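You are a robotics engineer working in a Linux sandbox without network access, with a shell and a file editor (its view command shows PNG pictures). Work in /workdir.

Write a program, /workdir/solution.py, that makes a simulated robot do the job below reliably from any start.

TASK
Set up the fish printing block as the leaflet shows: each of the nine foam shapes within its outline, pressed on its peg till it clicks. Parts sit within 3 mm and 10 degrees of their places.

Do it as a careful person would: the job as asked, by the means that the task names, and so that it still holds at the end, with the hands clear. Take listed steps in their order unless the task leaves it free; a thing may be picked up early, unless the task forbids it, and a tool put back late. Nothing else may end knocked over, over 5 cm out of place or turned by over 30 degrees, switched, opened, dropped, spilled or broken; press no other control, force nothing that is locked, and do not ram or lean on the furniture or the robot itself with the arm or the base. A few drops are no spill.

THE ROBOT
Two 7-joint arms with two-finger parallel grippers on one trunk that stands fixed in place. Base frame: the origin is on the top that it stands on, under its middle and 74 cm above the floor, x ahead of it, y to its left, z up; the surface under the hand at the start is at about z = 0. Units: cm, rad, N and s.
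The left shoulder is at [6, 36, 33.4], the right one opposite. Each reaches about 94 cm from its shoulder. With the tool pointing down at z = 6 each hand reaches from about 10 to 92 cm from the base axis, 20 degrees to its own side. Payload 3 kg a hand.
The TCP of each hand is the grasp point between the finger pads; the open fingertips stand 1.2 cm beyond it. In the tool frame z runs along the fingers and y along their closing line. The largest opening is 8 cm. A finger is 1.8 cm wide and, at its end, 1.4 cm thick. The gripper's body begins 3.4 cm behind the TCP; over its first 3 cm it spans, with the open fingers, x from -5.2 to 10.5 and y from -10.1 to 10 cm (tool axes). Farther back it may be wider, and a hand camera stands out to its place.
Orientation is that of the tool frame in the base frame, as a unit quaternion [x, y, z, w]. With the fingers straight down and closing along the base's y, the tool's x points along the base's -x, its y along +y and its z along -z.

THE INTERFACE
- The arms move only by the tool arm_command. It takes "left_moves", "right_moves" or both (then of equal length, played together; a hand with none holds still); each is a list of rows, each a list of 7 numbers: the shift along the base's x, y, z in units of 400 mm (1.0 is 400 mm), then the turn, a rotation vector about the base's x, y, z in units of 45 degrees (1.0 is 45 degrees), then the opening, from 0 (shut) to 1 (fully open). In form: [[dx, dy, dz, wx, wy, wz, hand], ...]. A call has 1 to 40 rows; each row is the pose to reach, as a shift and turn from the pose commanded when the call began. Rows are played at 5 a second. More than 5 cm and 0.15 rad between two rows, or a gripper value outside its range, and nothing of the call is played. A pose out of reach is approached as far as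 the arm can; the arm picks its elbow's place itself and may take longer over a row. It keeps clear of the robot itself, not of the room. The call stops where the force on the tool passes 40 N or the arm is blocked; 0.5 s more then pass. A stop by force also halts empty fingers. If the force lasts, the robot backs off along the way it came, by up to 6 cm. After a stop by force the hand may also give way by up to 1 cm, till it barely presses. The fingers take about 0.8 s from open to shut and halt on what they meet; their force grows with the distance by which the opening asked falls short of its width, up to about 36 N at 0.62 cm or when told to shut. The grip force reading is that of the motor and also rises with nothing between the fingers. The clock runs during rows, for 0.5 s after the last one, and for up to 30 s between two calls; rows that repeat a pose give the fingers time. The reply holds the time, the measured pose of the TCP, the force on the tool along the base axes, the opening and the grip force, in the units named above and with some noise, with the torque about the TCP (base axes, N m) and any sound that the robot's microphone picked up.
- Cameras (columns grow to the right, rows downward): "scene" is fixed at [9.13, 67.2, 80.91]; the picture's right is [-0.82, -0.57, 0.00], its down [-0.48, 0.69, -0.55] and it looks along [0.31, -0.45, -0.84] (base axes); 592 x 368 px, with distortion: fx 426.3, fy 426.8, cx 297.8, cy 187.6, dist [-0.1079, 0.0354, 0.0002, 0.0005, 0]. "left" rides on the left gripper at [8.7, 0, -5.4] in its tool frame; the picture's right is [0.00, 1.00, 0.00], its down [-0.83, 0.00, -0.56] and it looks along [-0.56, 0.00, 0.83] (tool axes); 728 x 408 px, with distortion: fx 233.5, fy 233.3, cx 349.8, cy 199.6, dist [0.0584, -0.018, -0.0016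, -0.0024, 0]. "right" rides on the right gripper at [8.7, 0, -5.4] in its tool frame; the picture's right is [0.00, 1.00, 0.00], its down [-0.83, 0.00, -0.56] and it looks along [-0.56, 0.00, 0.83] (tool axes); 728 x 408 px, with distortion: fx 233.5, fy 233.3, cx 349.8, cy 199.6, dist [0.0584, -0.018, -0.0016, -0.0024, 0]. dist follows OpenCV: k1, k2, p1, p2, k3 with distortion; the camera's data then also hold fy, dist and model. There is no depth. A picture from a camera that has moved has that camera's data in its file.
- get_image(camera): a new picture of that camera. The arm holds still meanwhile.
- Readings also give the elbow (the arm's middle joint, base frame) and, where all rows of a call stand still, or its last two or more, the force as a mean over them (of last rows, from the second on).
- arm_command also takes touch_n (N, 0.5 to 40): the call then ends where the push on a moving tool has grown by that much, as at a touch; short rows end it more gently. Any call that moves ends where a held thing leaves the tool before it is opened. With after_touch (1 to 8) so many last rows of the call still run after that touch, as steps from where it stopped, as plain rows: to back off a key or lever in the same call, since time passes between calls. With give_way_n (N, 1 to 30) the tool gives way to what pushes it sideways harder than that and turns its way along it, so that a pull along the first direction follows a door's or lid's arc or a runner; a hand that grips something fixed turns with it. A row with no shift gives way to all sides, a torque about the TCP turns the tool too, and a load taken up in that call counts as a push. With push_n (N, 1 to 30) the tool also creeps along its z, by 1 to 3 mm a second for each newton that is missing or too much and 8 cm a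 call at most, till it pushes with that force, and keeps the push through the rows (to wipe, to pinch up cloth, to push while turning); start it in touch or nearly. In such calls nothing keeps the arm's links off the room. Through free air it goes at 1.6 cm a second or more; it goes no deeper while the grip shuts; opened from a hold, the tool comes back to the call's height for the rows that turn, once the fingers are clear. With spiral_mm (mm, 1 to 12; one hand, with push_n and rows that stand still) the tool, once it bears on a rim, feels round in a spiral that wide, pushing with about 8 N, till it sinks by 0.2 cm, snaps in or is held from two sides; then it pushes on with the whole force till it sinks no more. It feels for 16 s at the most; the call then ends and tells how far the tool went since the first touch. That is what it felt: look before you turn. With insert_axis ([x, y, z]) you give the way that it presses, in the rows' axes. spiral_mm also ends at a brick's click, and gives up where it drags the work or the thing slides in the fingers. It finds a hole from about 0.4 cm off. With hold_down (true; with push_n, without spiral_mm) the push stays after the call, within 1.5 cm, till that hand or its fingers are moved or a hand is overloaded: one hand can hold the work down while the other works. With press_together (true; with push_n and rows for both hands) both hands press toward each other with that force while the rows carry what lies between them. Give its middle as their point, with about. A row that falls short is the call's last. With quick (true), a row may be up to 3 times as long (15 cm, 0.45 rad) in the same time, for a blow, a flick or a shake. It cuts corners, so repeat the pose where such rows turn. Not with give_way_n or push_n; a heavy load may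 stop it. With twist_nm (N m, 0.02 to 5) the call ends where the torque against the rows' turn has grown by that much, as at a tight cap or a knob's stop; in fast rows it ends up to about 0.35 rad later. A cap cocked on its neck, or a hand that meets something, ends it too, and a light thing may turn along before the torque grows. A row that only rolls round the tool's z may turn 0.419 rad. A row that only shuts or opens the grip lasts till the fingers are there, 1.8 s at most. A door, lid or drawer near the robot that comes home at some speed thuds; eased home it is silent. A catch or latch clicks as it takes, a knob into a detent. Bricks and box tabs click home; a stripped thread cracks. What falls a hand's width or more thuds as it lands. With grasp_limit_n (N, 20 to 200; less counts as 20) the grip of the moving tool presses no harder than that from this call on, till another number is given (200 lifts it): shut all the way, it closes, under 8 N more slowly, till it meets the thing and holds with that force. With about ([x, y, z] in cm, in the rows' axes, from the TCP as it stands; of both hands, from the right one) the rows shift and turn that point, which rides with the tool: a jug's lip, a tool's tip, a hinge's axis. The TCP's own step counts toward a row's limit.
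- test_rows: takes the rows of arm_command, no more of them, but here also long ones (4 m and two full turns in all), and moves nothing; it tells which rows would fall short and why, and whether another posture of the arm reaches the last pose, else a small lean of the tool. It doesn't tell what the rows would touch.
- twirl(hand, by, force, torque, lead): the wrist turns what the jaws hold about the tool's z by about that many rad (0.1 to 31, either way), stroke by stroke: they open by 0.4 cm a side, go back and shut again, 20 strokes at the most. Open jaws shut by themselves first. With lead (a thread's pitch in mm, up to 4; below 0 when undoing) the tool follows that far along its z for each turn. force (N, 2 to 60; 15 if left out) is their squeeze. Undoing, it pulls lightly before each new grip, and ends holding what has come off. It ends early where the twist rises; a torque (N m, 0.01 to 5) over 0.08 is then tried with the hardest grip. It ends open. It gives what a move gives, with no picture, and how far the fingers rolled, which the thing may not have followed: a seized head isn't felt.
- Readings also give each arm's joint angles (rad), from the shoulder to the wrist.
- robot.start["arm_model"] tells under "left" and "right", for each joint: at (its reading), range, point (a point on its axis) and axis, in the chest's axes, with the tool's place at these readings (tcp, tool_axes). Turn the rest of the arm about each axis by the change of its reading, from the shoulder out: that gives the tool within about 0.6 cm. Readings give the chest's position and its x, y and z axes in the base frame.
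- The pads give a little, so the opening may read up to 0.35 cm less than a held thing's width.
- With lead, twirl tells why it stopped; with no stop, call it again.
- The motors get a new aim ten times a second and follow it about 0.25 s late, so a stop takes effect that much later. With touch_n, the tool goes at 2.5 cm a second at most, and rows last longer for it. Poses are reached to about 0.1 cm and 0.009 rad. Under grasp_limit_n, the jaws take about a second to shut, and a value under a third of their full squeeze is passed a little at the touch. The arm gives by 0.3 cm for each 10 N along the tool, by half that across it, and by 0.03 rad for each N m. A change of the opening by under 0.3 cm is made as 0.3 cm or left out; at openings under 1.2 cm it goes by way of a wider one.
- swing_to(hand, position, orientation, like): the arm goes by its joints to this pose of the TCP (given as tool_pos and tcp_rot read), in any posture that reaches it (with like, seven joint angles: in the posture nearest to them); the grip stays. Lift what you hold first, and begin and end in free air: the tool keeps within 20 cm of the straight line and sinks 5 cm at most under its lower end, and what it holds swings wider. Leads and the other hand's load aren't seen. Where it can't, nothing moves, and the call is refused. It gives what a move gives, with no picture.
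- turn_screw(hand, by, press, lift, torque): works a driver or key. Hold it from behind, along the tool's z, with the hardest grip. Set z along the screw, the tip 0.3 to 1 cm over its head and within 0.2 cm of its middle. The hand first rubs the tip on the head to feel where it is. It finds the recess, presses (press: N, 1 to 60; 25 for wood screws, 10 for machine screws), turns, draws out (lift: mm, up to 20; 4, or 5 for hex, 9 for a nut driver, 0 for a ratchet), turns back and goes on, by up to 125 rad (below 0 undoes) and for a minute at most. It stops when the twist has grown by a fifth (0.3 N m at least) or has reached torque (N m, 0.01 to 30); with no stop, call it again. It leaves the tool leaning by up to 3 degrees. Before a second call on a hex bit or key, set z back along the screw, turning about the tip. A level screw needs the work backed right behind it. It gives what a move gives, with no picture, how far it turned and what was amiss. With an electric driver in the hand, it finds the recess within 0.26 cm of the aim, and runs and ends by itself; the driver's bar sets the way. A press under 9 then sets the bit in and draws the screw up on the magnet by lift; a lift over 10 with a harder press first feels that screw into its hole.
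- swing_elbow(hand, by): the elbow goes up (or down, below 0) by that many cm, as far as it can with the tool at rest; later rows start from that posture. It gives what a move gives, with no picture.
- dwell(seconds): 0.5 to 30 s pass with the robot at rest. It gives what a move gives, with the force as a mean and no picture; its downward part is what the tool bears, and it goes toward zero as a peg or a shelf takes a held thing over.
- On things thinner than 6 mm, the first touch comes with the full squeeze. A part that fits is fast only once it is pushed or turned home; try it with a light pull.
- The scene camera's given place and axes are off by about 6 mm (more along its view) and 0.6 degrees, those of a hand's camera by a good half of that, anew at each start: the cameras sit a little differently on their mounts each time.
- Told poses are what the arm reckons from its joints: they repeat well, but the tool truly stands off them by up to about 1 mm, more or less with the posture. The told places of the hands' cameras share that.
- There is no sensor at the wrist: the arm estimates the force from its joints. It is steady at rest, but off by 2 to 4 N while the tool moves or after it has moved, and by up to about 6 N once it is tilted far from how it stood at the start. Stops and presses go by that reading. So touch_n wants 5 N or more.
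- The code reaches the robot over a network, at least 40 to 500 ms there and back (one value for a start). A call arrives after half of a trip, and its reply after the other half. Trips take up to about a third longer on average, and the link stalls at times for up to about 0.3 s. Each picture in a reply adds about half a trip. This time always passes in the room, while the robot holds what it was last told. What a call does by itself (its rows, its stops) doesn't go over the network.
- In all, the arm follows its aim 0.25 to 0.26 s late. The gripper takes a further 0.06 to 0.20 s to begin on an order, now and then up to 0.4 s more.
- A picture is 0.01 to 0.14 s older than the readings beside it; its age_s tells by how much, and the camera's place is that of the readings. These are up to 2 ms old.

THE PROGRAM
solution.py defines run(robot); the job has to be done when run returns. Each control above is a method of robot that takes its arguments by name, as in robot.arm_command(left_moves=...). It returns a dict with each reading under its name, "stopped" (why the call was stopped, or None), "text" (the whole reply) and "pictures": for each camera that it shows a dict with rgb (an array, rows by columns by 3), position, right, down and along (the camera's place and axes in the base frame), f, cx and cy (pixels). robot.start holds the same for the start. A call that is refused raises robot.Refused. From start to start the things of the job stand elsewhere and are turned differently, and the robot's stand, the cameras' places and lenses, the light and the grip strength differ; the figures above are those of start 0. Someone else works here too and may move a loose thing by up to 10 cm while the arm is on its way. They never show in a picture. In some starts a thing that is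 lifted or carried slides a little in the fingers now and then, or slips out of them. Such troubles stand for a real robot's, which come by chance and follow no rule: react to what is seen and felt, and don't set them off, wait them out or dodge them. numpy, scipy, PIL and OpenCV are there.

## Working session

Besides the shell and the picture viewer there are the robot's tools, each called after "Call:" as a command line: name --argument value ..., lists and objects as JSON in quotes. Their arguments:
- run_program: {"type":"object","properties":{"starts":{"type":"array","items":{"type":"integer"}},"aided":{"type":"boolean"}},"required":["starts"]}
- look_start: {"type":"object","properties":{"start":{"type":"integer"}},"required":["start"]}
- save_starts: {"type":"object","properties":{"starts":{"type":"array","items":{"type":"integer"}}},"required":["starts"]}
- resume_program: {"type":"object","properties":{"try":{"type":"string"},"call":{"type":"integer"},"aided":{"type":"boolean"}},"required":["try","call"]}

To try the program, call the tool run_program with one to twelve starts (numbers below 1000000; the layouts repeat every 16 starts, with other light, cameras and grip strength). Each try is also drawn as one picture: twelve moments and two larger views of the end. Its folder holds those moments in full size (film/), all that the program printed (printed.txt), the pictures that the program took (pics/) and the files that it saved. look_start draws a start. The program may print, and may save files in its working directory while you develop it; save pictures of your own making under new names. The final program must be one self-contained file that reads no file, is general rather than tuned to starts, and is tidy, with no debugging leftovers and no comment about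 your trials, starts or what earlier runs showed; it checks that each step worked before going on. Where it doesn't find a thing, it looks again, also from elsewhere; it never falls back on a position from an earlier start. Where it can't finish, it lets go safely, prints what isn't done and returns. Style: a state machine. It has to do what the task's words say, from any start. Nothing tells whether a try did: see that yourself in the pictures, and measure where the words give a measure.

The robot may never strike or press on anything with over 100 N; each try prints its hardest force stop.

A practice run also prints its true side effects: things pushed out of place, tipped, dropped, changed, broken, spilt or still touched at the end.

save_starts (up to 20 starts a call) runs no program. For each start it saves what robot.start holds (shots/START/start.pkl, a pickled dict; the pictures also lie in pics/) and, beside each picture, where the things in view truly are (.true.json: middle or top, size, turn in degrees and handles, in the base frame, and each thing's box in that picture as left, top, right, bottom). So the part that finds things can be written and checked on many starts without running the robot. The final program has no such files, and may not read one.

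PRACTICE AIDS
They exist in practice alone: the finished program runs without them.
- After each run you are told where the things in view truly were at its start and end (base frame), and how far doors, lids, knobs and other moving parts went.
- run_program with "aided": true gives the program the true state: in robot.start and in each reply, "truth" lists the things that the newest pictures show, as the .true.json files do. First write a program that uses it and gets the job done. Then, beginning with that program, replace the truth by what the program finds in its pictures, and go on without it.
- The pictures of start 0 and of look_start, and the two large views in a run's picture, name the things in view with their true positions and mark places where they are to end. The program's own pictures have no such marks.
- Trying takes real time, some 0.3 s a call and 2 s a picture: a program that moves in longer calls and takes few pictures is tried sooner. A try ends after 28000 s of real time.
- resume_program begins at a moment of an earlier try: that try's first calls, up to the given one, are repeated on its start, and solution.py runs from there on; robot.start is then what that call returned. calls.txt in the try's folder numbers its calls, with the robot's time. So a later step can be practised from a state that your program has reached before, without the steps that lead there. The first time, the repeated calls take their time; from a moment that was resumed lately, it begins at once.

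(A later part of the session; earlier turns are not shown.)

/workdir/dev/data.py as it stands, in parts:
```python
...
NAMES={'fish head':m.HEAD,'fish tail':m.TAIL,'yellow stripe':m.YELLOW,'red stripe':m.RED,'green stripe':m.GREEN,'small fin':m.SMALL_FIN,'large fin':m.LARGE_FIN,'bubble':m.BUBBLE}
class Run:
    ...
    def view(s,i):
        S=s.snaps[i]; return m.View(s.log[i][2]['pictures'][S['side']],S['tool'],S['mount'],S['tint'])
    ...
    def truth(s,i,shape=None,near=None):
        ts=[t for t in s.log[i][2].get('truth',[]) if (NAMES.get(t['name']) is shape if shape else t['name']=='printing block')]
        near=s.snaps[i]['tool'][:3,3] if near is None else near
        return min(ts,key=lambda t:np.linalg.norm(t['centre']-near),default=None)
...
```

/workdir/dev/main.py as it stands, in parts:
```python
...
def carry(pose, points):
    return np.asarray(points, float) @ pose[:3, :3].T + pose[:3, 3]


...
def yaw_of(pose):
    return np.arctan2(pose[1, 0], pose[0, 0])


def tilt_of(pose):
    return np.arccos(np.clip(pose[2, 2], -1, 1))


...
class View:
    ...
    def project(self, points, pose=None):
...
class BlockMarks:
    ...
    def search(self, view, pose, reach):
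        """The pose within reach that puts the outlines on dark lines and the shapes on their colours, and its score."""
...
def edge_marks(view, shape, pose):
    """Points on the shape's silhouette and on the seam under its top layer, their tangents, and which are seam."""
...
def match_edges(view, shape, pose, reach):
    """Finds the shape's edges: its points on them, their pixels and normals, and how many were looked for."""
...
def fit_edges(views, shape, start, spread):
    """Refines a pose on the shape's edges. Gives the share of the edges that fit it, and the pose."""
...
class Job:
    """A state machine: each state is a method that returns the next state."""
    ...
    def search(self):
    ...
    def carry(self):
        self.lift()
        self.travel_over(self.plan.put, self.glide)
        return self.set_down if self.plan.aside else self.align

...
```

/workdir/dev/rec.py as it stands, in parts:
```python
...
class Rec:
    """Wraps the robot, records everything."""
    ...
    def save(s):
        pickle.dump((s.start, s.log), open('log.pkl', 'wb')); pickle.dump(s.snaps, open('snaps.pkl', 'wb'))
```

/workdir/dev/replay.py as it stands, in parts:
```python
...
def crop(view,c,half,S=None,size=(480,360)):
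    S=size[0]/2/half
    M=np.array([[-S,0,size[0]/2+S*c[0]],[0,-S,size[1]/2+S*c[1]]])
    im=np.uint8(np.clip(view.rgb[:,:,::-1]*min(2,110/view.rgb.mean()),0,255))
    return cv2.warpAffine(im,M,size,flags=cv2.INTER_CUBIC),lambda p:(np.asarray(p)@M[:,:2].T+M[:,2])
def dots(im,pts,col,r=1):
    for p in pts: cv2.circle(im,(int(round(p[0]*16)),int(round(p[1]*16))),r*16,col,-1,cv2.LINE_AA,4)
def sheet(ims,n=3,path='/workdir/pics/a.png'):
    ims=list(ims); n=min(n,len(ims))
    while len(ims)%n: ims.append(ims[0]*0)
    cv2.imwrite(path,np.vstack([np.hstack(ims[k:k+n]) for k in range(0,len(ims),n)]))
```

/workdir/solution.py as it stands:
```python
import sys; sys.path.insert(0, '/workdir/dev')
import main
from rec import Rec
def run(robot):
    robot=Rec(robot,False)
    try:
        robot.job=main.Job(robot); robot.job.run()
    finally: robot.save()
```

Call:
run_program --starts '[6,7,8,9,10,15]' --aided true

```text
start 6: the program ran to its end; ended at 588 s after 399 calls; force stops 2, the hardest at 40 N; side effects: none; picture: runs/017_start6/film.png
truly, at the start (base frame, cm): printing block middle [31.3, -2.5, 1.7], turned -81.0 degrees; fish head middle [35.6, -21.2, 0.9], turned -1.0 degrees; yellow stripe middle [35.4, 16.6, 0.9], turned 60.0 degrees; red stripe middle [47.9, -5.0, 0.9], turned 93.0 degrees; green stripe middle [47.0, 3.8, 0.9], turned -138.0 degrees; fish tail middle [14.5, 26.5, 0.9], turned -103.0 degrees; large fin middle [25.0, -25.1, 0.9], turned -110.0 degrees; small fin middle [30.7, 27.1, 0.9], turned 130.0 degrees; bubble middle [9.8, -9.1, 0.9], turned -42.0 degrees; bubble middle [27.3, -34.2, 0.9], turned -5.0 degrees; printing block leaflet middle [62.8, -8.0, 13.3], turned -92.0 degrees
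truly, at the end (base frame, cm): printing block middle [31.3, -2.5, 1.7], turned -81.0 degrees; fish head middle [30.2, 4.1, 3.5], turned -81.0 degrees; yellow stripe middle [30.8, 0.5, 3.5], turned -81.0 degrees; red stripe middle [31.3, -2.5, 3.5], turned 99.0 degrees; green stripe middle [31.9, -6.1, 3.5], turned -81.0 degrees; fish tail middle [32.6, -10.6, 3.5], turned -81.0 degrees; large fin middle [36.0, -2.1, 3.5], turned -81.0 degrees; small fin middle [26.8, -3.6, 3.5], turned 99.0 degrees; bubble middle [35.8, 6.2, 3.5], turned -2.0 degrees; bubble middle [32.6, 8.9, 3.5], turned 14.0 degrees
 s  set_down
 473.7 s  let_go
 476.7 s  choose
 476.7 s  large fin: left aside False at [ 37.9 -24.1  -0. ] grip 0.0 leans -0.00 -0.00
 476.7 s  approach
   pic 324
 480.7 s  lying: sure True share 0.94 socket 0.00
 480.7 s  grasp
 486.2 s  carry
 490.0 s  align
   pic 330
 490.0 s  held: share 0.92 [-0.02 -0.   -0.02] [ 0.3  0.  -0.2]
 490.0 s  block moved [-0.04  0.04 -0.02]
 490.0 s  lower
 494.2 s  lowered [ 0.02 -0.04  0.4 ] push -1.0
 498.2 s  check_seat
   pic 337
 498.2 s  block moved [-0.    0.02  0.  ]
 498.2 s  seat: 1.00
 498.2 s  press
   344 arm_c l t 506.7 [36.07, -2.09, 5.53] F [-3.9, 4.5, 20.5] op 0.0 27.9 {'heard': 'snap'}
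 506.7 s  pressed: snap push 20.5 height 0.05
 509.5 s  choose
 509.5 s  bubble: left aside False at [ 27.3 -34.2  -0. ] grip 0.0 leans -0.00 -0.00
 509.5 s  approach
   pic 349
 515.0 s  lying: sure True share 0.92 socket 0.00
 515.0 s  grasp
 520.1 s  carry
 525.2 s  align
   pic 355
 525.2 s  held: share 0.66 [ 0.    0.05 -0.02] [-0.6  0.2  0. ]
 525.2 s  block moved [ 0.1  -0.03  0.11]
 525.2 s  lower
 529.4 s  lowered [-0.02  0.01  0.47] push -0.6
 533.3 s  check_seat
   pic 362
 533.3 s  block moved [-0.07 -0.01 -0.04]
 533.3 s  seat: 1.00
 533.3 s  press
   364 arm_c l t 537.7 [32.55, 8.9, 5.67] F [-1.5, 0.3, 0.2] op 0.0 25.5 {'stopped in row 7 (left hand)': 'the force on the tool changed by as much as was asked; the commanded p'}
   367 arm_c l t 540.8 [32.53, 8.94, 5.53] F [-1.2, 0.3, -0.6] op 0.0 0.1 {'heard': 'snap', 'stopped in row 1 (left hand)': 'the force on the tool passed its limit at 40 N (the readings are from '}
 540.8 s  pressed: snap push -0.6 height -0.04
 543.3 s  choose
 543.3 s  bubble: left aside False at [ 9.7 -9.2 -0. ] grip 0.0 leans -0.00 -0.00
 543.3 s  approach
   pic 372
 548.5 s  lying: sure True share 0.89 socket 0.00
 548.5 s  grasp
 553.4 s  carry
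 557.6 s  align
   pic 378
 557.6 s  held: share 0.64 [-0.07  0.01  0.03] [ 0.3  1.1 -0. ]
 557.6 s  block moved [0.11 0.08 0.03]
 557.6 s  lower
 561.8 s  lowered [-0.01 -0.03  0.52] push 0.3
 565.7 s  check_seat
   pic 385
 565.7 s  block moved [ 0.04 -0.01 -0.01]
 565.7 s  seat: 0.98
 565.7 s  press
   391 arm_c l t 573.3 [35.91, 6.07, 5.53] F [-5.2, 3.3, 17.4] op 0.0 25.2 {'heard': 'snap'}
 573.3 s  pressed: snap push 17.4 height 0.01
 576.1 s  choose
 576.1 s  inspect
   pic 396
 582.7 s  block moved [-0.12 -0.02 -0.03]
 582.7 s  1.00 1.00 1.00 1.00 1.00 1.00 1.00 1.00 1.00
 582.7 s  finish
 587.5 s  All nine shapes are pressed home.

start 7: the program ran to its end; ended at 485 s after 349 calls; force stops 0; side effects: none; picture: runs/017_start7/film.png
truly, at the start (base frame, cm): printing block middle [25.3, 2.1, 1.7], turned -174.0 degrees; fish head middle [48.5, -21.5, 0.9], turned -119.0 degrees; yellow stripe middle [26.4, 27.8, 0.9], turned 42.0 degrees; red stripe middle [11.1, -14.3, 0.9], turned 13.0 degrees; green stripe middle [40.6, 22.8, 0.9], turned -7.0 degrees; fish tail middle [21.1, 18.7, 0.9], turned 137.0 degrees; large fin middle [26.4, -17.6, 0.9], turned 174.0 degrees; small fin middle [36.2, 36.2, 0.9], turned 72.0 degrees; bubble middle [44.5, -8.9, 0.9], turned 172.0 degrees; bubble middle [60.3, -19.3, 0.9], turned 43.0 degrees; printing block leaflet middle [63.0, 8.2, 13.3], turned -79.0 degrees
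truly, at the end (base frame, cm): printing block middle [25.3, 2.1, 1.7], turned -174.0 degrees; fish head middle [31.9, 2.7, 3.5], turned -174.0 degrees; yellow stripe middle [28.3, 2.4, 3.5], turned -175.0 degrees; red stripe middle [25.3, 2.1, 3.5], turned 5.0 degrees; green stripe middle [21.6, 1.7, 3.5], turned -174.0 degrees; fish tail middle [17.1, 1.3, 3.5], turned -174.0 degrees; large fin middle [25.3, -2.6, 3.5], turned -174.0 degrees; small fin middle [24.4, 6.6, 3.5], turned 5.0 degrees; bubble middle [36.5, 0.1, 3.5], turned 179.0 degrees; bubble middle [33.6, -2.9, 3.5], turned 111.0 degrees
press
   267 arm_c l t 375.4 [25.29, -2.5, 5.47] F [-3.3, 7.5, 21.3] op 0.0 27.7 {'heard': 'snap'}
 375.4 s  pressed: snap push 21.3 height -0.06
 378.7 s  choose
 378.7 s  bubble: left aside False at [44.8 -8.4  0.1] grip 0.0 leans -0.00 -0.00
 378.7 s  approach
   pic 271
 382.2 s  lying: sure True share 0.78 socket 0.00
 382.2 s  grasp
 386.7 s  carry
 389.5 s  align
   pic 277
 389.5 s  held: share 0.62 [-0.    0.05 -0.03] [ 0.1  0.5 -0. ]
 389.5 s  block moved [-0.04  0.28 -0.07]
 389.5 s  lower
 393.2 s  lowered [0.01 0.01 0.8 ] push 9.0
 394.2 s  align
   pic 282
 394.2 s  held: share 0.59 [-0.01  0.01  0.01] [0.  0.2 0. ]
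 394.2 s  block moved [-0.02 -0.06  0.02]
 394.2 s  lower
 397.9 s  lowered [-0.   -0.03  0.79] push 7.2
 398.9 s  align
   pic 287
 398.9 s  held: share 0.59 [-0.   -0.01 -0.01] [ 0.  -0.2  0. ]
 398.9 s  block moved [-0.02  0.01 -0.02]
 398.9 s  lower
 402.6 s  lowered [-0.03  0.13  0.55] push 0.3
 406.2 s  check_seat
   pic 294
 406.2 s  block moved [0.02 0.02 0.02]
 406.2 s  seat: 1.00
 406.2 s  press
   301 arm_c l t 413.7 [36.52, 0.03, 5.47] F [-6.8, 7.4, 21.2] op 0.0 28.0 {'heard': 'snap'}
 413.7 s  pressed: snap push 21.2 height -0.07
 416.3 s  choose
 416.3 s  bubble: right aside True at [ 60.5 -19.2   0.1] grip 1.4 leans 0.35 0.35
 416.3 s  approach
   pic 308
 427.4 s  lying: sure True share 0.82 socket 0.00
 427.4 s  grasp
 432.1 s  carry
 433.2 s  no glide
 437.5 s  set_down
   316 arm_c r t 442.6 [44.09, -23.99, 1.8] F [-2.1, 0.6, 2.4] op 2.5 36.6 {'stopped in row 21 (right hand)': 'the force on the tool changed by as much as was asked; the commanded p'}
 442.6 s  let_go
 445.4 s  choose
 445.4 s  bubble: left aside False at [ 44.2 -24.    0. ] grip 0.0 leans 0.00 -0.00
 445.4 s  approach
   pic 323
 455.0 s  lying: sure True share 0.81 socket 0.00
 455.0 s  grasp
 459.6 s  carry
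 462.9 s  align
   pic 329
 462.9 s  held: share 0.62 [ 0.04  0.06 -0.06] [-0.2 -0.3  0. ]
 462.9 s  block moved [ 0.01 -0.14 -0.03]
 462.9 s  lower
 466.6 s  lowered [0.05 0.03 0.37] push 0.1
 469.8 s  check_seat
   pic 336
 469.8 s  block moved [-0.03  0.08 -0.01]
 469.8 s  seat: 1.00
 469.8 s  press
   343 arm_c l t 477.4 [33.65, -2.85, 5.45] F [-3.3, 7.7, 19.6] op 0.0 27.9 {'heard': 'snap'}
 477.4 s  pressed: snap push 19.6 height -0.10
 479.9 s  choose
 479.9 s  inspect
   pic 347
 482.5 s  block moved [-0.14 -0.08  0.04]
 482.5 s  1.00 1.00 0.98 1.00 1.00 1.00 1.00 1.00 1.00
 482.5 s  finish
 485.2 s  All nine shapes are pressed home.

start 8: the program ran to its end; ended at 445 s after 310 calls; force stops 0; side effects: none; picture: runs/017_start8/film.png
truly, at the start (base frame, cm): printing block middle [34.5, -7.0, 1.7], turned -97.0 degrees; fish head middle [51.6, -29.5, 0.9], turned 2.0 degrees; yellow stripe middle [47.0, 30.0, 0.9], turned -7.0 degrees; red stripe middle [40.9, -40.1, 0.9], turned -24.0 degrees; green stripe middle [36.1, 23.8, 0.9], turned 32.0 degrees; fish tail middle [49.2, -1.4, 0.9], turned 106.0 degrees; large fin middle [49.1, -51.3, 0.9], turned -102.0 degrees; small fin middle [16.2, -5.5, 0.9], turned 92.0 degrees; bubble middle [47.4, -36.7, 0.9], turned -138.0 degrees; bubble middle [31.0, -30.0, 0.9], turned 38.0 degrees; printing block leaflet middle [66.8, -7.4, 13.3], turned -89.0 degrees
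truly, at the end (base frame, cm): printing block middle [34.5, -7.0, 1.7], turned -97.0 degrees; fish head middle [35.3, -0.4, 3.5], turned -97.0 degrees; yellow stripe middle [34.9, -4.0, 3.5], turned -97.0 degrees; red stripe middle [34.5, -7.0, 3.5], turned -96.0 degrees; green stripe middle [34.1, -10.7, 3.5], turned -97.0 degrees; fish tail middle [33.6, -15.2, 3.5], turned -97.0 degrees; large fin middle [39.1, -8.0, 3.5], turned -97.0 degrees; small fin middle [29.9, -6.9, 3.5], turned -95.0 degrees; bubble middle [41.2, 0.1, 3.5], turned -77.0 degrees; bubble middle [38.9, 3.5, 3.5], turned 61.0 degrees
 329.1 s  block moved [ 0.02 -0.04 -0.03]
 329.1 s  seat: 1.00
 329.1 s  press
   234 arm_c r t 337.1 [39.13, -8.04, 5.53] F [-5.8, -5.6, 25.8] op 0.0 28.9 {'heard': 'snap'}
 337.1 s  pressed: snap push 25.8 height 0.00
 339.8 s  choose
 339.8 s  bubble: left aside False at [ 31.  -30.    0.1] grip 0.0 leans -0.00 -0.00
 339.8 s  approach
   pic 240
 350.4 s  lying: sure True share 0.83 socket 0.00
 350.4 s  grasp
 356.3 s  Setback in grasp: the fingers shut to 0.0 cm, not 2.6
 356.3 s  recover
   pic 246
 360.1 s  locate
   pic 248
   pic 250
 364.1 s  block found [-0.14  0.05 -0.  ]
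 364.1 s  calibrate
 364.1 s  choose
 364.1 s  bubble: left aside False at [ 27.5 -25.5   0.1] grip 0.0 leans -0.00 -0.00
 364.1 s  approach
   pic 252
 367.6 s  lying: sure True share 0.69 socket 0.00
 367.6 s  grasp
 372.4 s  carry
 376.5 s  align
   pic 258
 376.5 s  held: share 0.52 [0.09 0.06 0.01] [ 0.1 -0.4  0. ]
 376.5 s  block moved [ 0.02 -0.05 -0.03]
 376.5 s  lower
 380.6 s  lowered [-0.01  0.02  0.75] push 5.9
 381.6 s  align
   pic 263
 381.6 s  held: share 0.59 [-0. -0. -0.] [ 0.1 -0.   0. ]
 381.6 s  block moved [0.02 0.03 0.01]
 381.6 s  lower
 385.8 s  lowered [0.03 0.03 0.71] push 7.5
 390.4 s  check_seat
   pic 270
 390.4 s  block moved [0.02 0.   0.02]
 390.4 s  seat: 1.00
 390.4 s  press
   277 arm_c l t 398.5 [38.88, 3.61, 5.52] F [-5.2, 4.6, 20.1] op 0.0 29.8 {'heard': 'snap'}
 398.5 s  pressed: snap push 20.1 height -0.06
 401.2 s  choose
 401.2 s  bubble: right aside False at [ 47.5 -36.6   0.1] grip 0.0 leans -0.00 -0.00
 401.2 s  approach
   pic 284
 410.3 s  lying: sure True share 0.84 socket 0.00
 410.3 s  grasp
 414.8 s  carry
 419.3 s  align
   pic 290
 419.3 s  held: share 0.77 [-0.04  0.07  0.11] [ 0.1  0.6 -0. ]
 419.3 s  block moved [-0.06 -0.06  0.07]
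 419.3 s  lower
 423.3 s  lowered [-0.02  0.01  0.67] push 5.5
 427.6 s  check_seat
   pic 297
 427.6 s  block moved [-0.01  0.1  -0.1 ]
 427.6 s  seat: 1.00
 427.6 s  press
   299 arm_c r t 431.8 [41.22, 0.19, 5.68] F [-0.5, -1.3, 1.6] op 0.0 32.9 {'stopped in row 7 (right hand)': 'the force on the tool changed by as much as was asked; the commanded p'}
   304 arm_c r t 435.9 [41.23, 0.25, 5.56] F [-4.6, -6.1, 20.4] op 0.0 32.5 {'heard': 'snap'}
 435.9 s  pressed: snap push 20.4 height 0.02
 438.6 s  choose
 438.6 s  inspect
   pic 308
 441.4 s  block moved [ 0.08 -0.01 -0.  ]
 441.4 s  1.00 1.00 1.00 1.00 1.00 1.00 1.00 1.00 1.00
 441.4 s  finish
 444.5 s  All nine shapes are pressed home.

start 9: the program ran to its end; ended at 449 s after 301 calls; force stops 0; side effects: none; picture: runs/017_start9/film.png
truly, at the start (base frame, cm): printing block middle [26.4, -13.1, 1.7], turned -13.0 degrees; fish head middle [48.8, -6.5, 0.9], turned -48.0 degrees; yellow stripe middle [40.0, 15.8, 0.9], turned -145.0 degrees; red stripe middle [25.5, -28.9, 0.9], turned 51.0 degrees; green stripe middle [32.8, 6.4, 0.9], turned -153.0 degrees; fish tail middle [17.6, 18.9, 0.9], turned -71.0 degrees; large fin middle [46.0, -35.6, 0.9], turned 145.0 degrees; small fin middle [49.9, 12.6, 0.9], turned 103.0 degrees; bubble middle [28.8, -37.6, 0.9], turned -80.0 degrees; bubble middle [28.0, -45.7, 0.9], turned 172.0 degrees; printing block leaflet middle [66.4, -15.2, 13.3], turned -93.0 degrees
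truly, at the end (base frame, cm): printing block middle [26.4, -13.1, 1.7], turned -13.0 degrees; fish head middle [19.9, -11.6, 3.5], turned -13.0 degrees; yellow stripe middle [23.4, -12.4, 3.5], turned -13.0 degrees; red stripe middle [26.4, -13.1, 3.5], turned 168.0 degrees; green stripe middle [29.9, -14.0, 3.5], turned -13.0 degrees; fish tail middle [34.4, -15.0, 3.5], turned -13.0 degrees; large fin middle [27.9, -8.7, 3.5], turned 166.0 degrees; small fin middle [25.7, -17.7, 3.5], turned 167.0 degrees; bubble middle [16.4, -7.6, 3.5], turned 167.0 degrees; bubble middle [20.1, -5.7, 3.5], turned -161.0 degrees
 grip 1.2 leans -0.30 -0.30
 303.5 s  approach
   pic 221
 320.0 s  lying: sure True share 0.61 socket 0.00
 320.0 s  grasp
 325.4 s  carry
 326.6 s  no glide
 332.9 s  set_down
 337.7 s  let_go
 340.5 s  choose
 340.5 s  bubble: left aside False at [35.   2.9 -0. ] grip 0.0 leans 0.00 -0.00
 340.5 s  approach
   pic 235
 347.4 s  lying: sure True share 0.86 socket 0.00
 347.4 s  grasp
 352.0 s  carry
 355.6 s  align
   pic 241
 355.6 s  held: share 0.69 [-0.02 -0.02  0.03] [-0.3 -1.2  0. ]
 355.6 s  block moved [-0.09 -0.02 -0.03]
 355.6 s  lower
 359.5 s  lowered [0.02 0.04 0.41] push 0.7
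 363.7 s  check_seat
   pic 248
 363.7 s  block moved [ 0.01  0.04 -0.02]
 363.7 s  seat: 1.00
 363.7 s  press
   250 arm_c l t 367.7 [16.34, -7.59, 5.67] F [-2.0, -0.3, 1.7] op 0.0 29.3 {'stopped in row 7 (left hand)': 'the force on the tool changed by as much as was asked; the commanded p'}
   254 arm_c l t 370.9 [16.34, -7.56, 5.53] F [-3.3, 2.7, 16.3] op 0.0 29.5 {'heard': 'snap'}
 370.9 s  pressed: snap push 16.3 height 0.10
 373.4 s  choose
 373.4 s  bubble: right aside True at [ 28.1 -45.8  -0. ] grip 1.4 leans 0.35 0.35
 373.4 s  approach
   pic 260
 385.0 s  lying: sure True share 0.85 socket 0.00
 385.0 s  grasp
 389.6 s  carry
 395.2 s  set_down
   266 arm_c r t 398.5 [34.99, 3.0, 1.84] F [-0.3, 0.7, 2.2] op 2.49 40.0 {'stopped in row 12 (right hand)': 'the force on the tool changed by as much as was asked; the commanded p'}
 398.5 s  let_go
 401.3 s  choose
 401.3 s  bubble: left aside False at [35.1  3.1  0.1] grip 0.0 leans 0.00 -0.00
 401.3 s  approach
   pic 273
 411.4 s  lying: sure True share 0.86 socket 0.00
 411.4 s  grasp
 416.1 s  carry
 419.7 s  align
   pic 279
 419.7 s  held: share 0.67 [-0.04  0.04  0.02] [-0.3 -1.1  0. ]
 419.7 s  block moved [0.09 0.03 0.01]
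 419.7 s  lower
 423.6 s  lowered [0.   0.   0.41] push 0.5
 427.5 s  check_seat
   pic 286
 427.5 s  block moved [-0.01  0.04 -0.04]
 427.5 s  seat: 1.00
 427.5 s  press
   288 arm_c l t 431.6 [20.24, -5.62, 5.67] F [-1.7, 1.7, 2.2] op 0.0 30.8 {'stopped in row 7 (left hand)': 'the force on the tool changed by as much as was asked; the commanded p'}
   293 arm_c l t 435.6 [20.25, -5.63, 5.53] F [-2.8, 6.7, 20.6] op 0.0 31.2 {'heard': 'snap'}
 435.6 s  pressed: snap push 20.6 height 0.08
 438.2 s  choose
 438.2 s  inspect
   pic 298
 443.4 s  block moved [-0.   -0.03 -0.03]
 443.4 s  1.00 1.00 0.88 1.00 1.00 1.00 1.00 1.00 1.00
 443.4 s  finish
 449.2 s  All nine shapes are pressed home.

start 10: the program ran to its end; ended at 550 s after 349 calls; force stops 0; side effects: none; picture: runs/017_start10/film.png
truly, at the start (base frame, cm): printing block middle [34.2, -5.9, 1.7], turned -26.0 degrees; fish head middle [35.2, -31.1, 0.9], turned 166.0 degrees; yellow stripe middle [18.7, 24.9, 0.9], turned -96.0 degrees; red stripe middle [33.6, -47.3, 0.9], turned -141.0 degrees; green stripe middle [33.0, 39.2, 0.9], turned -31.0 degrees; fish tail middle [37.3, 14.4, 0.9], turned 35.0 degrees; large fin middle [22.6, -27.2, 0.9], turned 98.0 degrees; small fin middle [10.7, -6.6, 0.9], turned -44.0 degrees; bubble middle [40.9, -23.1, 0.9], turned -127.0 degrees; bubble middle [11.4, -19.5, 0.9], turned -54.0 degrees; printing block leaflet middle [62.3, -1.8, 13.3], turned -89.0 degrees
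truly, at the end (base frame, cm): printing block middle [34.2, -5.9, 1.7], turned -26.0 degrees; fish head middle [28.3, -3.0, 3.5], turned -26.0 degrees; yellow stripe middle [31.5, -4.5, 3.5], turned -26.0 degrees; red stripe middle [34.2, -5.9, 3.5], turned 153.0 degrees; green stripe middle [37.5, -7.5, 3.5], turned -27.0 degrees; fish tail middle [41.6, -9.5, 3.5], turned -26.0 degrees; large fin middle [36.7, -1.8, 3.5], turned -26.0 degrees; small fin middle [32.6, -10.2, 3.5], turned -27.0 degrees; bubble middle [25.7, 1.8, 3.5], turned -113.0 degrees; bubble middle [29.8, 2.8, 3.5], turned -40.0 degrees
 approach
   pic 261
 416.9 s  lying: sure True share 0.93 socket 0.00
 416.9 s  grasp
 421.8 s  carry
 425.8 s  align
   pic 267
 425.8 s  held: share 0.94 [-0.01  0.04 -0.01] [ 0.2 -0.3 -0.7]
 425.8 s  block moved [-0.03 -0.02 -0.  ]
 425.8 s  lower
 430.0 s  lowered [-0.   -0.02  0.44] push 0.3
 433.5 s  check_seat
   pic 274
 433.5 s  block moved [ 0.   -0.   -0.04]
 433.5 s  seat: 1.00
 433.5 s  press
   276 arm_c r t 437.8 [36.62, -1.84, 5.67] F [-1.4, -1.1, 2.4] op 0.0 28.8 {'stopped in row 7 (right hand)': 'the force on the tool changed by as much as was asked; the commanded p'}
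   282 arm_c r t 443.1 [36.61, -1.85, 5.53] F [-5.9, -5.0, 22.6] op 0.0 28.7 {'heard': 'snap'}
 443.1 s  pressed: snap push 22.6 height 0.05
 445.8 s  choose
 445.8 s  bubble: left aside False at [ 41.  -23.3   0.1] grip 0.0 leans -0.00 -0.00
 445.8 s  approach
   pic 289
 457.4 s  lying: sure True share 0.75 socket 0.00
 457.4 s  grasp
 463.2 s  carry
 467.3 s  align
   pic 295
 467.3 s  held: share 0.65 [0.03 0.04 0.03] [-0.4  0.1 -0. ]
 467.3 s  block moved [-0.04  0.03 -0.  ]
 467.3 s  lower
 471.5 s  lowered [-0.02  0.01  0.37] push 0.9
 475.6 s  check_seat
   pic 302
 475.6 s  block moved [ 0.01 -0.04 -0.01]
 475.6 s  seat: 1.00
 475.6 s  press
   308 arm_c l t 483.5 [25.78, 1.75, 5.56] F [-2.4, 9.9, 30.7] op 0.0 26.0 {'heard': 'snap'}
 483.5 s  pressed: snap push 30.7 height -0.01
 486.3 s  choose
 486.3 s  bubble: left aside True at [ 11.2 -19.6   0.1] grip 1.2 leans -0.30 -0.30
 486.3 s  approach
   pic 312
 490.0 s  lying: sure True share 0.83 socket 0.00
 490.0 s  grasp
 494.9 s  carry
 499.9 s  set_down
 503.0 s  let_go
 506.0 s  choose
 506.0 s  bubble: right aside False at [38.1 12.   0.1] grip 0.0 leans 0.00 -0.00
 506.0 s  approach
   pic 324
 515.6 s  lying: sure True share 0.83 socket 0.00
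 515.6 s  grasp
 520.6 s  carry
 523.8 s  align
   pic 330
 523.8 s  held: share 0.72 [-0.05  0.05  0.03] [-0.6  0.2  0. ]
 523.8 s  block moved [ 0.02  0.03 -0.03]
 523.8 s  lower
 527.8 s  lowered [0.   0.08 0.48] push 3.3
 531.9 s  check_seat
   pic 337
 531.9 s  block moved [-0.03  0.09 -0.02]
 531.9 s  seat: 1.00
 531.9 s  press
   342 arm_c r t 538.6 [29.8, 2.87, 5.53] F [-5.9, -4.6, 18.7] op 0.0 28.9 {'heard': 'snap'}
 538.6 s  pressed: snap push 18.7 height 0.07
 541.2 s  choose
 541.2 s  inspect
   pic 347
 547.5 s  block moved [ 0.05 -0.1   0.04]
 547.5 s  1.00 1.00 0.88 1.00 1.00 1.00 1.00 1.00 1.00
 547.5 s  finish
 550.0 s  All nine shapes are pressed home.

start 15: the program ran to its end; ended at 549 s after 314 calls; force stops 0; side effects: none; picture: runs/017_start15/film.png
truly, at the start (base frame, cm): printing block middle [22.1, -8.7, 1.7], turned 62.0 degrees; fish head middle [42.2, -5.9, 0.9], turned 145.0 degrees; yellow stripe middle [27.7, 16.3, 0.9], turned 31.0 degrees; red stripe middle [34.1, -42.4, 0.9], turned 107.0 degrees; green stripe middle [50.6, 30.5, 0.9], turned 18.0 degrees; fish tail middle [40.8, 10.1, 0.9], turned 178.0 degrees; large fin middle [26.8, -34.7, 0.9], turned -157.0 degrees; small fin middle [40.5, 26.9, 0.9], turned 31.0 degrees; bubble middle [43.1, -18.3, 0.9], turned 113.0 degrees; bubble middle [51.4, -15.3, 0.9], turned 114.0 degrees; printing block leaflet middle [66.2, -10.4, 13.3], turned -87.0 degrees
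truly, at the end (base frame, cm): printing block middle [22.2, -8.8, 1.7], turned 62.0 degrees; fish head middle [19.1, -14.7, 3.5], turned 63.0 degrees; yellow stripe middle [20.8, -11.5, 3.5], turned 62.0 degrees; red stripe middle [22.2, -8.8, 3.5], turned 62.0 degrees; green stripe middle [23.9, -5.5, 3.5], turned 62.0 degrees; fish tail middle [26.0, -1.5, 3.5], turned 62.0 degrees; large fin middle [18.2, -6.2, 3.5], turned -117.0 degrees; small fin middle [26.4, -10.6, 3.5], turned 63.0 degrees; bubble middle [14.3, -17.1, 3.5], turned 96.0 degrees; bubble middle [13.4, -13.0, 3.5], turned 37.0 degrees
  choose
 408.8 s  large fin: left aside False at [ 26.8 -34.7   0.1] grip 0.0 leans -0.00 -0.00
 408.8 s  approach
   pic 231
 414.8 s  lying: sure True share 0.95 socket 0.00
 414.8 s  grasp
 421.1 s  carry
 422.7 s  no glide
 430.5 s  align
   pic 239
 430.5 s  held: share 0.94 [ 0.02  0.01 -0.01] [ 0.3 -0.5 -0.7]
 430.5 s  block moved [ 0.05 -0.04 -0.01]
   pic 241
 432.7 s  held: share 0.95 [-0.01 -0.01  0.01] [0.1 0.2 0.2]
 432.7 s  block moved [-0.04 -0.04 -0.01]
 432.7 s  lower
 438.0 s  lowered [ 0.  -0.   0.6] push 2.5
 442.3 s  check_seat
   pic 248
 442.3 s  block moved [0.01 0.05 0.01]
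 442.3 s  seat: 1.00
 442.3 s  press
   256 arm_c l t 454.3 [18.14, -6.25, 5.51] F [-2.3, 8.9, 24.4] op 0.0 32.4 {'heard': 'snap'}
 454.3 s  pressed: snap push 24.4 height -0.07
 457.7 s  choose
 457.7 s  bubble: left aside False at [ 43.5 -18.8   0.1] grip 0.0 leans -0.00 -0.00
 457.7 s  approach
   pic 260
 462.5 s  lying: sure True share 0.86 socket 0.00
 462.5 s  grasp
 468.9 s  carry
 473.4 s  align
   pic 266
 473.4 s  held: share 0.66 [ 0.06 -0.04  0.  ] [-0.5 -1.  -0. ]
 473.4 s  block moved [-0.01  0.08 -0.04]
 473.4 s  lower
 478.9 s  lowered [0.01 0.02 0.46] push -0.8
 483.5 s  check_seat
   pic 273
 483.5 s  block moved [ 0.01 -0.01 -0.  ]
 483.5 s  seat: 1.00
 483.5 s  press
   280 arm_c l t 494.3 [14.3, -17.1, 5.51] F [-1.4, 8.4, 20.0] op 0.0 32.6 {'heard': 'snap'}
 494.3 s  pressed: snap push 20.0 height -0.04
 497.6 s  choose
 497.6 s  bubble: left aside False at [ 51.4 -15.2   0.1] grip 0.0 leans -0.00 -0.00
 497.6 s  approach
   pic 284
 500.6 s  lying: sure True share 0.83 socket 0.00
 500.6 s  grasp
 506.8 s  carry
 512.3 s  align
   pic 290
 512.3 s  held: share 0.70 [ 0.   -0.06  0.01] [ 0.2 -0.3  0. ]
 512.3 s  block moved [ 0.02  0.06 -0.04]
 512.3 s  lower
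 517.7 s  lowered [-0.02 -0.01  0.76] push 8.5
 519.2 s  align
   pic 295
 519.2 s  held: share 0.68 [-0. -0.  0.] [-0.   0.2 -0. ]
 519.2 s  block moved [ 0.07 -0.   -0.05]
 519.2 s  lower
 524.6 s  lowered [-0.03 -0.02  0.46] push -0.4
 529.4 s  check_seat
   pic 302
 529.4 s  block moved [-0.09 -0.03  0.02]
 529.4 s  seat: 1.00
 529.4 s  press
   308 arm_c l t 539.2 [13.35, -12.92, 5.52] F [0.7, 7.2, 17.6] op 0.0 31.3 {'heard': 'snap'}
 539.2 s  pressed: snap push 17.6 height -0.01
 542.5 s  choose
 542.5 s  inspect
   pic 312
 544.6 s  block moved [-0.   -0.19  0.07]
 544.6 s  1.00 1.00 0.98 1.00 1.00 1.00 1.00 1.00 1.00
 544.6 s  finish
 548.3 s  All nine shapes are pressed home.
```

```bash
cd /workdir; cat > dev/wrapper.py <<'EOF'
import sys, io, contextlib, re; sys.path.insert(0, '/workdir/dev')
import main
from rec import Rec
import inject
def run(robot):
    robot=Rec(robot,False); out=io.StringIO()
    try:
        with contextlib.redirect_stdout(out):
            robot.job=main.Job(robot); inject.install(robot); robot.job.run()
    finally:
        robot.save(); open('notes.txt','w').write(out.getvalue())
        print('\n'.join(l[:130] for l in out.getvalue().split('\n') if re.search('Setback|REFUSED|The |All nine|Not done|examined|INJECT|thud',l))[-1500:])
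EOF
echo "def install(robot): pass" > dev/inject.py; cp dev/wrapper.py solution.py
for s in 6 7 8 9 10 15; do echo == $s; grep -E "Setback|REFUSED|The |examined|passed its|left the|sure False|no glide|fell short|aside True" runs/017_start$s/printed.txt | cut -c1-170; done; cat runs/017_start*/printed.txt | grep -E "held: share" | awk '{print $5}' | sort -n | head -5 | tr '\n' ' '; cat runs/017_start*/printed.txt | grep -E "lying:" | awk '{print $7}' | sort -n | head -8 | tr '\n' ' '; cat runs/017_start*/printed.txt | grep -E "seat:" | awk '{print $4}' | sort -n | head -5 | tr '\n' ' '
```

```text
== 6
   54 arm_c l t 82.8 [30.29, 3.57, 5.53] F [-1.1, -1.2, -0.4] op 0.0 0.8 {'heard': 'snap', 'stopped in row 1 (left hand)': 'the force on the tool passed its limit at 40 N
  85.3 s  tail: right aside True at [14.2 26.3  0. ] grip 1.4 leans 0.35 0.35
   REFUSED swing_to it found no way there; nothing moved
   REFUSED swing_to it found no way there; nothing moved
   REFUSED swing_to it found no way there; nothing moved
  97.4 s  Setback in approach: no free way
 107.1 s  tail: right aside True at [14.3 26.5  0. ] grip 1.9 leans 0.35 0.35
   REFUSED swing_to it found no way there; nothing moved
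   REFUSED swing_to it found no way there; nothing moved
   REFUSED swing_to it found no way there; nothing moved
 115.5 s  Setback in approach: no free way
 125.3 s  tail: left aside True at [14.3 26.5  0. ] grip 3.9 leans -0.90 -0.90
   REFUSED swing_to it found no way there; nothing moved
   REFUSED swing_to it found no way there; nothing moved
   REFUSED swing_to it found no way there; nothing moved
 137.0 s  Setback in approach: no free way
 144.5 s  tail: right aside True at [14.5 26.5 -0. ] grip 2.4 leans -0.60 -0.60
   REFUSED swing_to it found no way there; nothing moved
   REFUSED swing_to it found no way there; nothing moved
   REFUSED swing_to it found no way there; nothing moved
 158.7 s  Setback in approach: no free way
 169.6 s  tail: left aside True at [14.2 26.5  0. ] grip 4.2 leans -0.90 -0.90
 272.9 s  red stripe: left aside True at [48.1 -5.1  0. ] grip 0.5 leans -0.00 -0.00
 329.8 s  green stripe: right aside True at [47.   3.8 -0. ] grip 2.0 leans -0.00 -0.00
   REFUSED swing_to it found no way there; nothing moved
   REFUSED swing_to it found no way there; nothing moved
   REFUSED swing_to it found no way there; nothing moved
 431.8 s  Setback in approach: no free way
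   REFUSED swing_to it found no way there; nothing moved
   REFUSED swing_to it found no way there; nothing moved
   REFUSED swing_to it found no way there; nothing moved
 446.8 s  Setback in approach: no free way
 457.9 s  large fin: left aside True at [ 25.  -25.2  -0. ] grip 0.5 leans -0.00 -0.00
   REFUSED swing_to it found no way there; nothing moved
   367 arm_c l t 540.8 [32.53, 8.94, 5.53] F [-1.2, 0.3, -0.6] op 0.0 0.1 {'heard': 'snap', 'stopped in row 1 (left hand)': 'the force on the tool passed its limit at 40 
== 7
  93.1 s  Setback in check_seat: the part is not on its peg
 125.2 s  examined: views 4 share 0.67 at [17.71  1.29  4.13] tilt 18 low 2.60
 125.2 s  tail: right aside True at [17.7  1.3  3.2] grip 2.1 leans -0.00 -0.30
 134.7 s  no glide
 160.5 s  no glide
 316.6 s  no glide
 416.3 s  bubble: right aside True at [ 60.5 -19.2   0.1] grip 1.4 leans 0.35 0.35
 433.2 s  no glide
== 8
 162.4 s  red stripe: right aside True at [ 40.7 -40.    0.1] grip 1.2 leans -0.30 -0.30
 271.4 s  no glide
 356.3 s  Setback in grasp: the fingers shut to 0.0 cm, not 2.6
== 9
 303.5 s  bubble: left aside True at [ 28.8 -38.   -0. ] grip 1.2 leans -0.30 -0.30
 326.6 s  no glide
 373.4 s  bubble: right aside True at [ 28.1 -45.8  -0. ] grip 1.4 leans 0.35 0.35
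== 10
  65.6 s  no glide
 139.0 s  yellow stripe: right aside True at [18.9 24.8  0. ] grip 1.9 leans 0.35 0.35
 148.6 s  Setback in grasp: the fingers shut to 0.0 cm, not 2.7
 210.7 s  red stripe: right aside True at [ 33.8 -47.2   0. ] grip 1.2 leans -0.30 -0.30
 222.5 s  no glide
 271.6 s  green stripe: right aside True at [32.8 39.1  0. ] grip 1.2 leans -0.30 -0.30
 329.1 s  small fin: left aside True at [10.6 -6.7  0. ] grip 1.9 leans 0.35 0.35
 390.6 s  large fin: left aside True at [ 22.8 -27.3   0. ] grip 1.2 leans -0.30 -0.30
 486.3 s  bubble: left aside True at [ 11.2 -19.6   0.1] grip 1.2 leans -0.30 -0.30
== 15
 155.5 s  yellow stripe: right aside True at [27.7 16.2 -0.1] grip 0.0 leans -0.00 -0.00
   REFUSED swing_to it found no way there; nothing moved
   REFUSED swing_to it found no way there; nothing moved
   REFUSED swing_to it found no way there; nothing moved
 232.1 s  Setback in approach: no free way
 250.2 s  red stripe: left aside True at [ 34.2 -42.2   0.1] grip 1.2 leans -0.30 -0.30
 401.5 s  large fin: left aside True at [ 26.7 -35.5   0.1] grip 1.9 leans 0.35 0.35
 422.7 s  no glide
0.47 0.52 0.59 0.59 0.59 0.61 0.63 0.67 0.69 0.70 0.74 0.75 0.78 in 0.60 0.98 1.00 1.00 
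```

```bash
cd /workdir; sed -n '/  66\.[0-9] s/,/ 135\.[0-9] s/p' runs/017_start7/printed.txt | cut -c1-170 | head -5; grep -n -B22 "Setback in check_seat" runs/017_start7/printed.txt | cut -c1-170;  grep -n -B8 -A14 "Setback in grasp" runs/017_start10/printed.txt | cut -c1-170; cd dev; cat > u6.py <<'EOF'
from data import *
def dump(name,a,b,shape,h):
    r=Run(name); print(name)
    for i in range(a,b):
        n,k,x=r.log[i]
        if isinstance(x,str): print(i,x); continue
        ts=[(t['centre'],t['yaw'],t['tilt']) for t in x.get('truth',[]) if NAMES.get(t['name']) is shape]
        if n=='get_image': print(i,'pic',ts); continue
        print(i,n,x['t'],x[h+'_tool_pos'],x[h+'_ft_force'],x[h+'_opening'],x['stopped'],x.get('heard'),ts)
    return r
if __name__=='__main__':
    dump('017_start8',238,251,m.BUBBLE,'left')
EOF
python u6.py
```

```text
39-   53 arm_c r t 72.0 [31.48, 2.74, 5.52] F [-4.0, -3.5, 21.3] op 0.0 28.0 {'heard': 'snap'}
40-  72.0 s  pressed: snap push 21.3 height 0.02
41-  74.6 s  choose
42-  74.6 s  tail: right aside False at [20.7 19.   0. ] grip 0.5 leans -0.00 -0.00
43-  74.6 s  approach
44-   pic 57
45-  76.9 s  lying: sure True share 0.63 socket 0.00
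46-  76.9 s  grasp
47-  81.4 s  carry
48-  85.0 s  align
49-   pic 63
50-  85.0 s  held: share 0.71 [ 0.41 -0.06 -0.33] [ 0.2 -3.1  0.2]
51-  85.0 s  block moved [ 0.02 -0.08  0.01]
52-   pic 65
53-  86.0 s  held: share 0.65 [ 0.03  0.01 -0.02] [-0.3 -0.1 -0.4]
54-  86.0 s  block moved [ 0.   -0.01 -0.02]
55-  86.0 s  lower
56-  89.8 s  lowered [0.02 0.02 0.46] push 5.0
57-  93.1 s  check_seat
58-   pic 72
59-  93.1 s  block moved [-0.01 -0.01 -0.03]
60-  93.1 s  seat: 0.60
61:  93.1 s  Setback in check_seat: the part is not on its peg
68-   91 arm_c r t 136.3 [41.55, -9.49, 5.54] F [-4.1, -6.8, 24.5] op 0.0 28.9 {'heard': 'snap'}
69- 136.3 s  pressed: snap push 24.5 height 0.01
70- 139.0 s  choose
71- 139.0 s  yellow stripe: right aside True at [18.9 24.8  0. ] grip 1.9 leans 0.35 0.35
72- 139.0 s  approach
73-   pic 96
74- 143.6 s  lying: sure True share 1.00 socket 0.00
75- 143.6 s  grasp
76: 148.6 s  Setback in grasp: the fingers shut to 0.0 cm, not 2.7
77- 148.6 s  recover
78-   pic 102
79- 152.7 s  locate
80-   pic 106
81-   pic 109
82- 166.2 s  block found [ 0.03 -0.03  0.01]
83- 166.2 s  calibrate
84- 166.2 s  choose
85- 166.2 s  yellow stripe: right aside False at [24.8 28.5  0. ] grip 0.0 leans -0.00 -0.00
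86- 166.2 s  approach
87-   pic 112
88- 173.3 s  lying: sure True share 0.90 socket 0.00
89- 173.3 s  grasp
90- 178.8 s  carry
017_start8
238 swing_to 347.6 [59.52, 14.32, 37.23] [-0.5, -0.9, 0.7] 8.0 None None [([47.4, -36.7, 0.9], -138.0, 0), ([31.0, -30.0, 0.9], 38.0, 0)]
239 swing_to 350.4 [31.0, -29.97, 11.78] [-0.2, -0.4, 0.8] 8.0 None None [([47.4, -36.7, 0.9], -138.0, 0), ([31.0, -30.0, 0.9], 38.0, 0)]
240 pic [([47.4, -36.7, 0.9], -138.0, 0), ([31.0, -30.0, 0.9], 38.0, 0)]
241 arm_command 352.7 [30.93, -29.96, 4.7] [-1.3, -0.5, 0.5] 4.99 None None [([47.4, -36.7, 0.9], -138.0, 0), ([27.4, -25.4, 0.9], 37.0, 0)]
242 arm_command 354.5 [30.92, -29.9, 1.74] [-0.6, -1.2, 1.0] 4.99 None None [([47.4, -36.7, 0.9], -138.0, 0), ([27.4, -25.4, 0.9], 37.0, 0)]
243 arm_command 356.3 [30.92, -29.9, 1.74] [-0.6, -1.3, 1.0] 0.0 None None [([47.4, -36.7, 0.9], -138.0, 0), ([27.4, -25.4, 0.9], 37.0, 0)]
244 arm_command 358.4 [30.99, -29.89, 14.5] [0.0, -0.3, -0.4] 0.0 None None [([47.4, -36.7, 0.9], -138.0, 0), ([27.4, -25.4, 0.9], 37.0, 0)]
245 arm_command 360.1 [30.99, -29.9, 14.5] [-0.1, -0.3, -0.4] 8.0 None None [([47.4, -36.7, 0.9], -138.0, 0), ([27.4, -25.4, 0.9], 37.0, 0)]
246 pic [([47.4, -36.7, 0.9], -138.0, 0), ([27.4, -25.4, 0.9], 37.0, 0)]
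247 swing_to 362.1 [38.57, -7.01, 31.29] [0.8, -0.9, 1.0] 8.0 None None [([47.4, -36.7, 0.9], -138.0, 0), ([27.4, -25.4, 0.9], 37.0, 0)]
248 pic [([47.4, -36.7, 0.9], -138.0, 0), ([27.4, -25.4, 0.9], 37.0, 0)]
249 swing_to 364.1 [38.52, -7.22, 14.27] [0.3, -1.7, 0.9] 8.0 None None [([47.4, -36.7, 0.9], -138.0, 0), ([27.4, -25.4, 0.9], 37.0, 0)]
250 pic [([47.4, -36.7, 0.9], -138.0, 0), ([27.4, -25.4, 0.9], 37.0, 0)]
```

```bash
cd /workdir/dev; cat > u7.py <<'EOF'
from u6 import *
dump('017_start10',95,103,m.YELLOW,'right')
r=dump('017_start7',56,73,m.TAIL,'right')
ims=[]
for i in (57,63,65,72):
    S=r.snaps[i]; v=r.view(i)
    if i in(63,65): pose=S['tool']@r.snaps[65]['held']
    elif i==57: pose=[p for k,p,_ in S['loose'] if k==1][0]
    else: pose=S['block']@m.PLACES[1].pose
    if i!=72: sh,pose=m.fit_edges([v],m.TAIL,pose,m.FREE if i!=57 else m.LYING); print(i,sh,m.carry(pose,mid(m.TAIL)),np.degrees(m.yaw_of(pose)),np.degrees(m.tilt_of(pose)),S['block'][:3,3],r.truth(i)['centre'])
    im,f=crop(v,v.project(m.carry(pose,m.TAIL.middle)),110,size=(640,480))
    pts,_,_=m.edge_marks(v,m.TAIL,pose); dots(im,f(v.project(m.carry(pose,pts))),(255,255,255))
    p,px,n,cnt=m.match_edges(v,m.TAIL,pose,2.0); dots(im,f(px),(0,255,0)); ims.append(im)
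sheet(ims,2)
EOF
python u7.py
```

```text
017_start10
95 swing_to 143.6 [18.89, 24.8, 11.77] [-0.7, 0.8, 0.3] 7.94 None None [([18.7, 24.9, 0.9], -96.0, 0)]
96 pic [([18.7, 24.9, 0.9], -96.0, 0)]
97 arm_command 145.2 [18.88, 24.88, 4.75] [0.3, 0.4, 0.6] 5.13 None None [([22.3, 27.0, 0.9], -92.0, 0)]
98 arm_command 147.1 [18.81, 24.91, 1.73] [-0.4, 0.4, 1.5] 5.13 None None [([25.0, 28.6, 0.9], -89.0, 0)]
99 arm_command 148.6 [18.8, 24.91, 1.74] [-0.3, 0.4, 1.6] 0.0 None None [([25.0, 28.6, 0.9], -89.0, 0)]
100 arm_command 150.8 [18.79, 24.91, 14.5] [-1.6, -0.4, 0.7] 0.0 None None [([25.0, 28.6, 0.9], -89.0, 0)]
101 arm_command 152.7 [18.8, 24.91, 14.5] [-1.6, -0.6, 0.5] 7.96 None None [([25.0, 28.6, 0.9], -89.0, 0)]
102 pic [([25.0, 28.6, 0.9], -89.0, 0)]
017_start7
56 swing_to 76.9 [19.4, 20.17, 11.67] [-1.2, -0.1, 0.1] 8.0 None None [([21.1, 18.7, 0.9], 137.0, 0)]
57 pic [([21.1, 18.7, 0.9], 137.0, 0)]
58 arm_command 78.3 [19.84, 19.71, 4.73] [-1.9, -0.2, 0.8] 7.7 None None [([21.1, 18.7, 0.9], 137.0, 0)]
59 arm_command 80.0 [19.8, 19.78, 1.71] [-1.4, 0.6, 1.2] 7.7 None None [([21.1, 18.7, 0.9], 137.0, 0)]
60 arm_command 81.4 [19.81, 19.77, 1.71] [-1.0, 0.6, 0.6] 5.29 None None [([21.1, 18.6, 0.9], 137.0, 0)]
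61 arm_command 82.6 [19.83, 19.67, 7.23] [-1.0, 1.0, -0.7] 5.29 None None [([21.1, 18.5, 6.4], 137.0, 0)]
62 arm_command 85.0 [15.26, 1.11, 7.3] [0.0, 1.3, 0.0] 5.29 None None [([17.0, 1.3, 6.5], -174.0, 0)]
63 pic [([17.0, 1.3, 6.5], -174.0, 0)]
64 arm_command 86.0 [15.73, 1.18, 7.22] [-1.4, -0.3, 0.3] 5.29 None None [([17.5, 1.3, 6.5], -175.0, 3)]
65 pic [([17.5, 1.3, 6.5], -175.0, 3)]
66 arm_command 87.0 [15.69, 1.12, 6.74] [-0.4, 1.2, 0.4] 5.29 None None [([17.4, 1.3, 6.0], -174.0, 3)]
67 arm_command 88.0 [15.7, 1.19, 5.87] [-1.3, 0.7, 0.1] 5.29 None None [([17.4, 1.3, 5.1], -174.0, 4)]
68 arm_command 89.8 [15.69, 1.1, 5.04] [-1.8, -1.0, 5.0] 5.29 None None [([17.4, 1.3, 4.3], -174.0, 3)]
69 arm_command 91.1 [15.68, 1.11, 4.92] [-1.2, 1.2, 1.6] 5.89 None None [([17.9, 1.3, 4.0], -174.0, 17)]
70 arm_command 92.1 [15.66, 1.07, 6.91] [-1.6, 0.2, -1.3] 5.89 None None [([17.9, 1.3, 4.0], -174.0, 17)]
71 arm_command 93.1 [15.69, 1.0, 10.94] [-0.5, 0.4, 0.4] 8.0 None None [([17.9, 1.3, 4.0], -174.0, 17)]
72 pic [([17.9, 1.3, 4.0], -174.0, 17)]
57 0.42857142857142855 [20.81 18.94  0.87] 136.78683554969587 0.0 [25.25  2.07  2.62] [25.3, 2.1, 1.7]
63 0.7099236641221374 [16.57  1.31  6.12] -173.5354925597865 3.0684362851938722 [25.25  2.07  2.62] [25.3, 2.1, 1.7]
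65 0.6538461538461539 [17.09  1.34  6.1 ] -174.70010665447754 0.2759489390468128 [25.22  2.14  2.62] [25.3, 2.1, 1.7]
```

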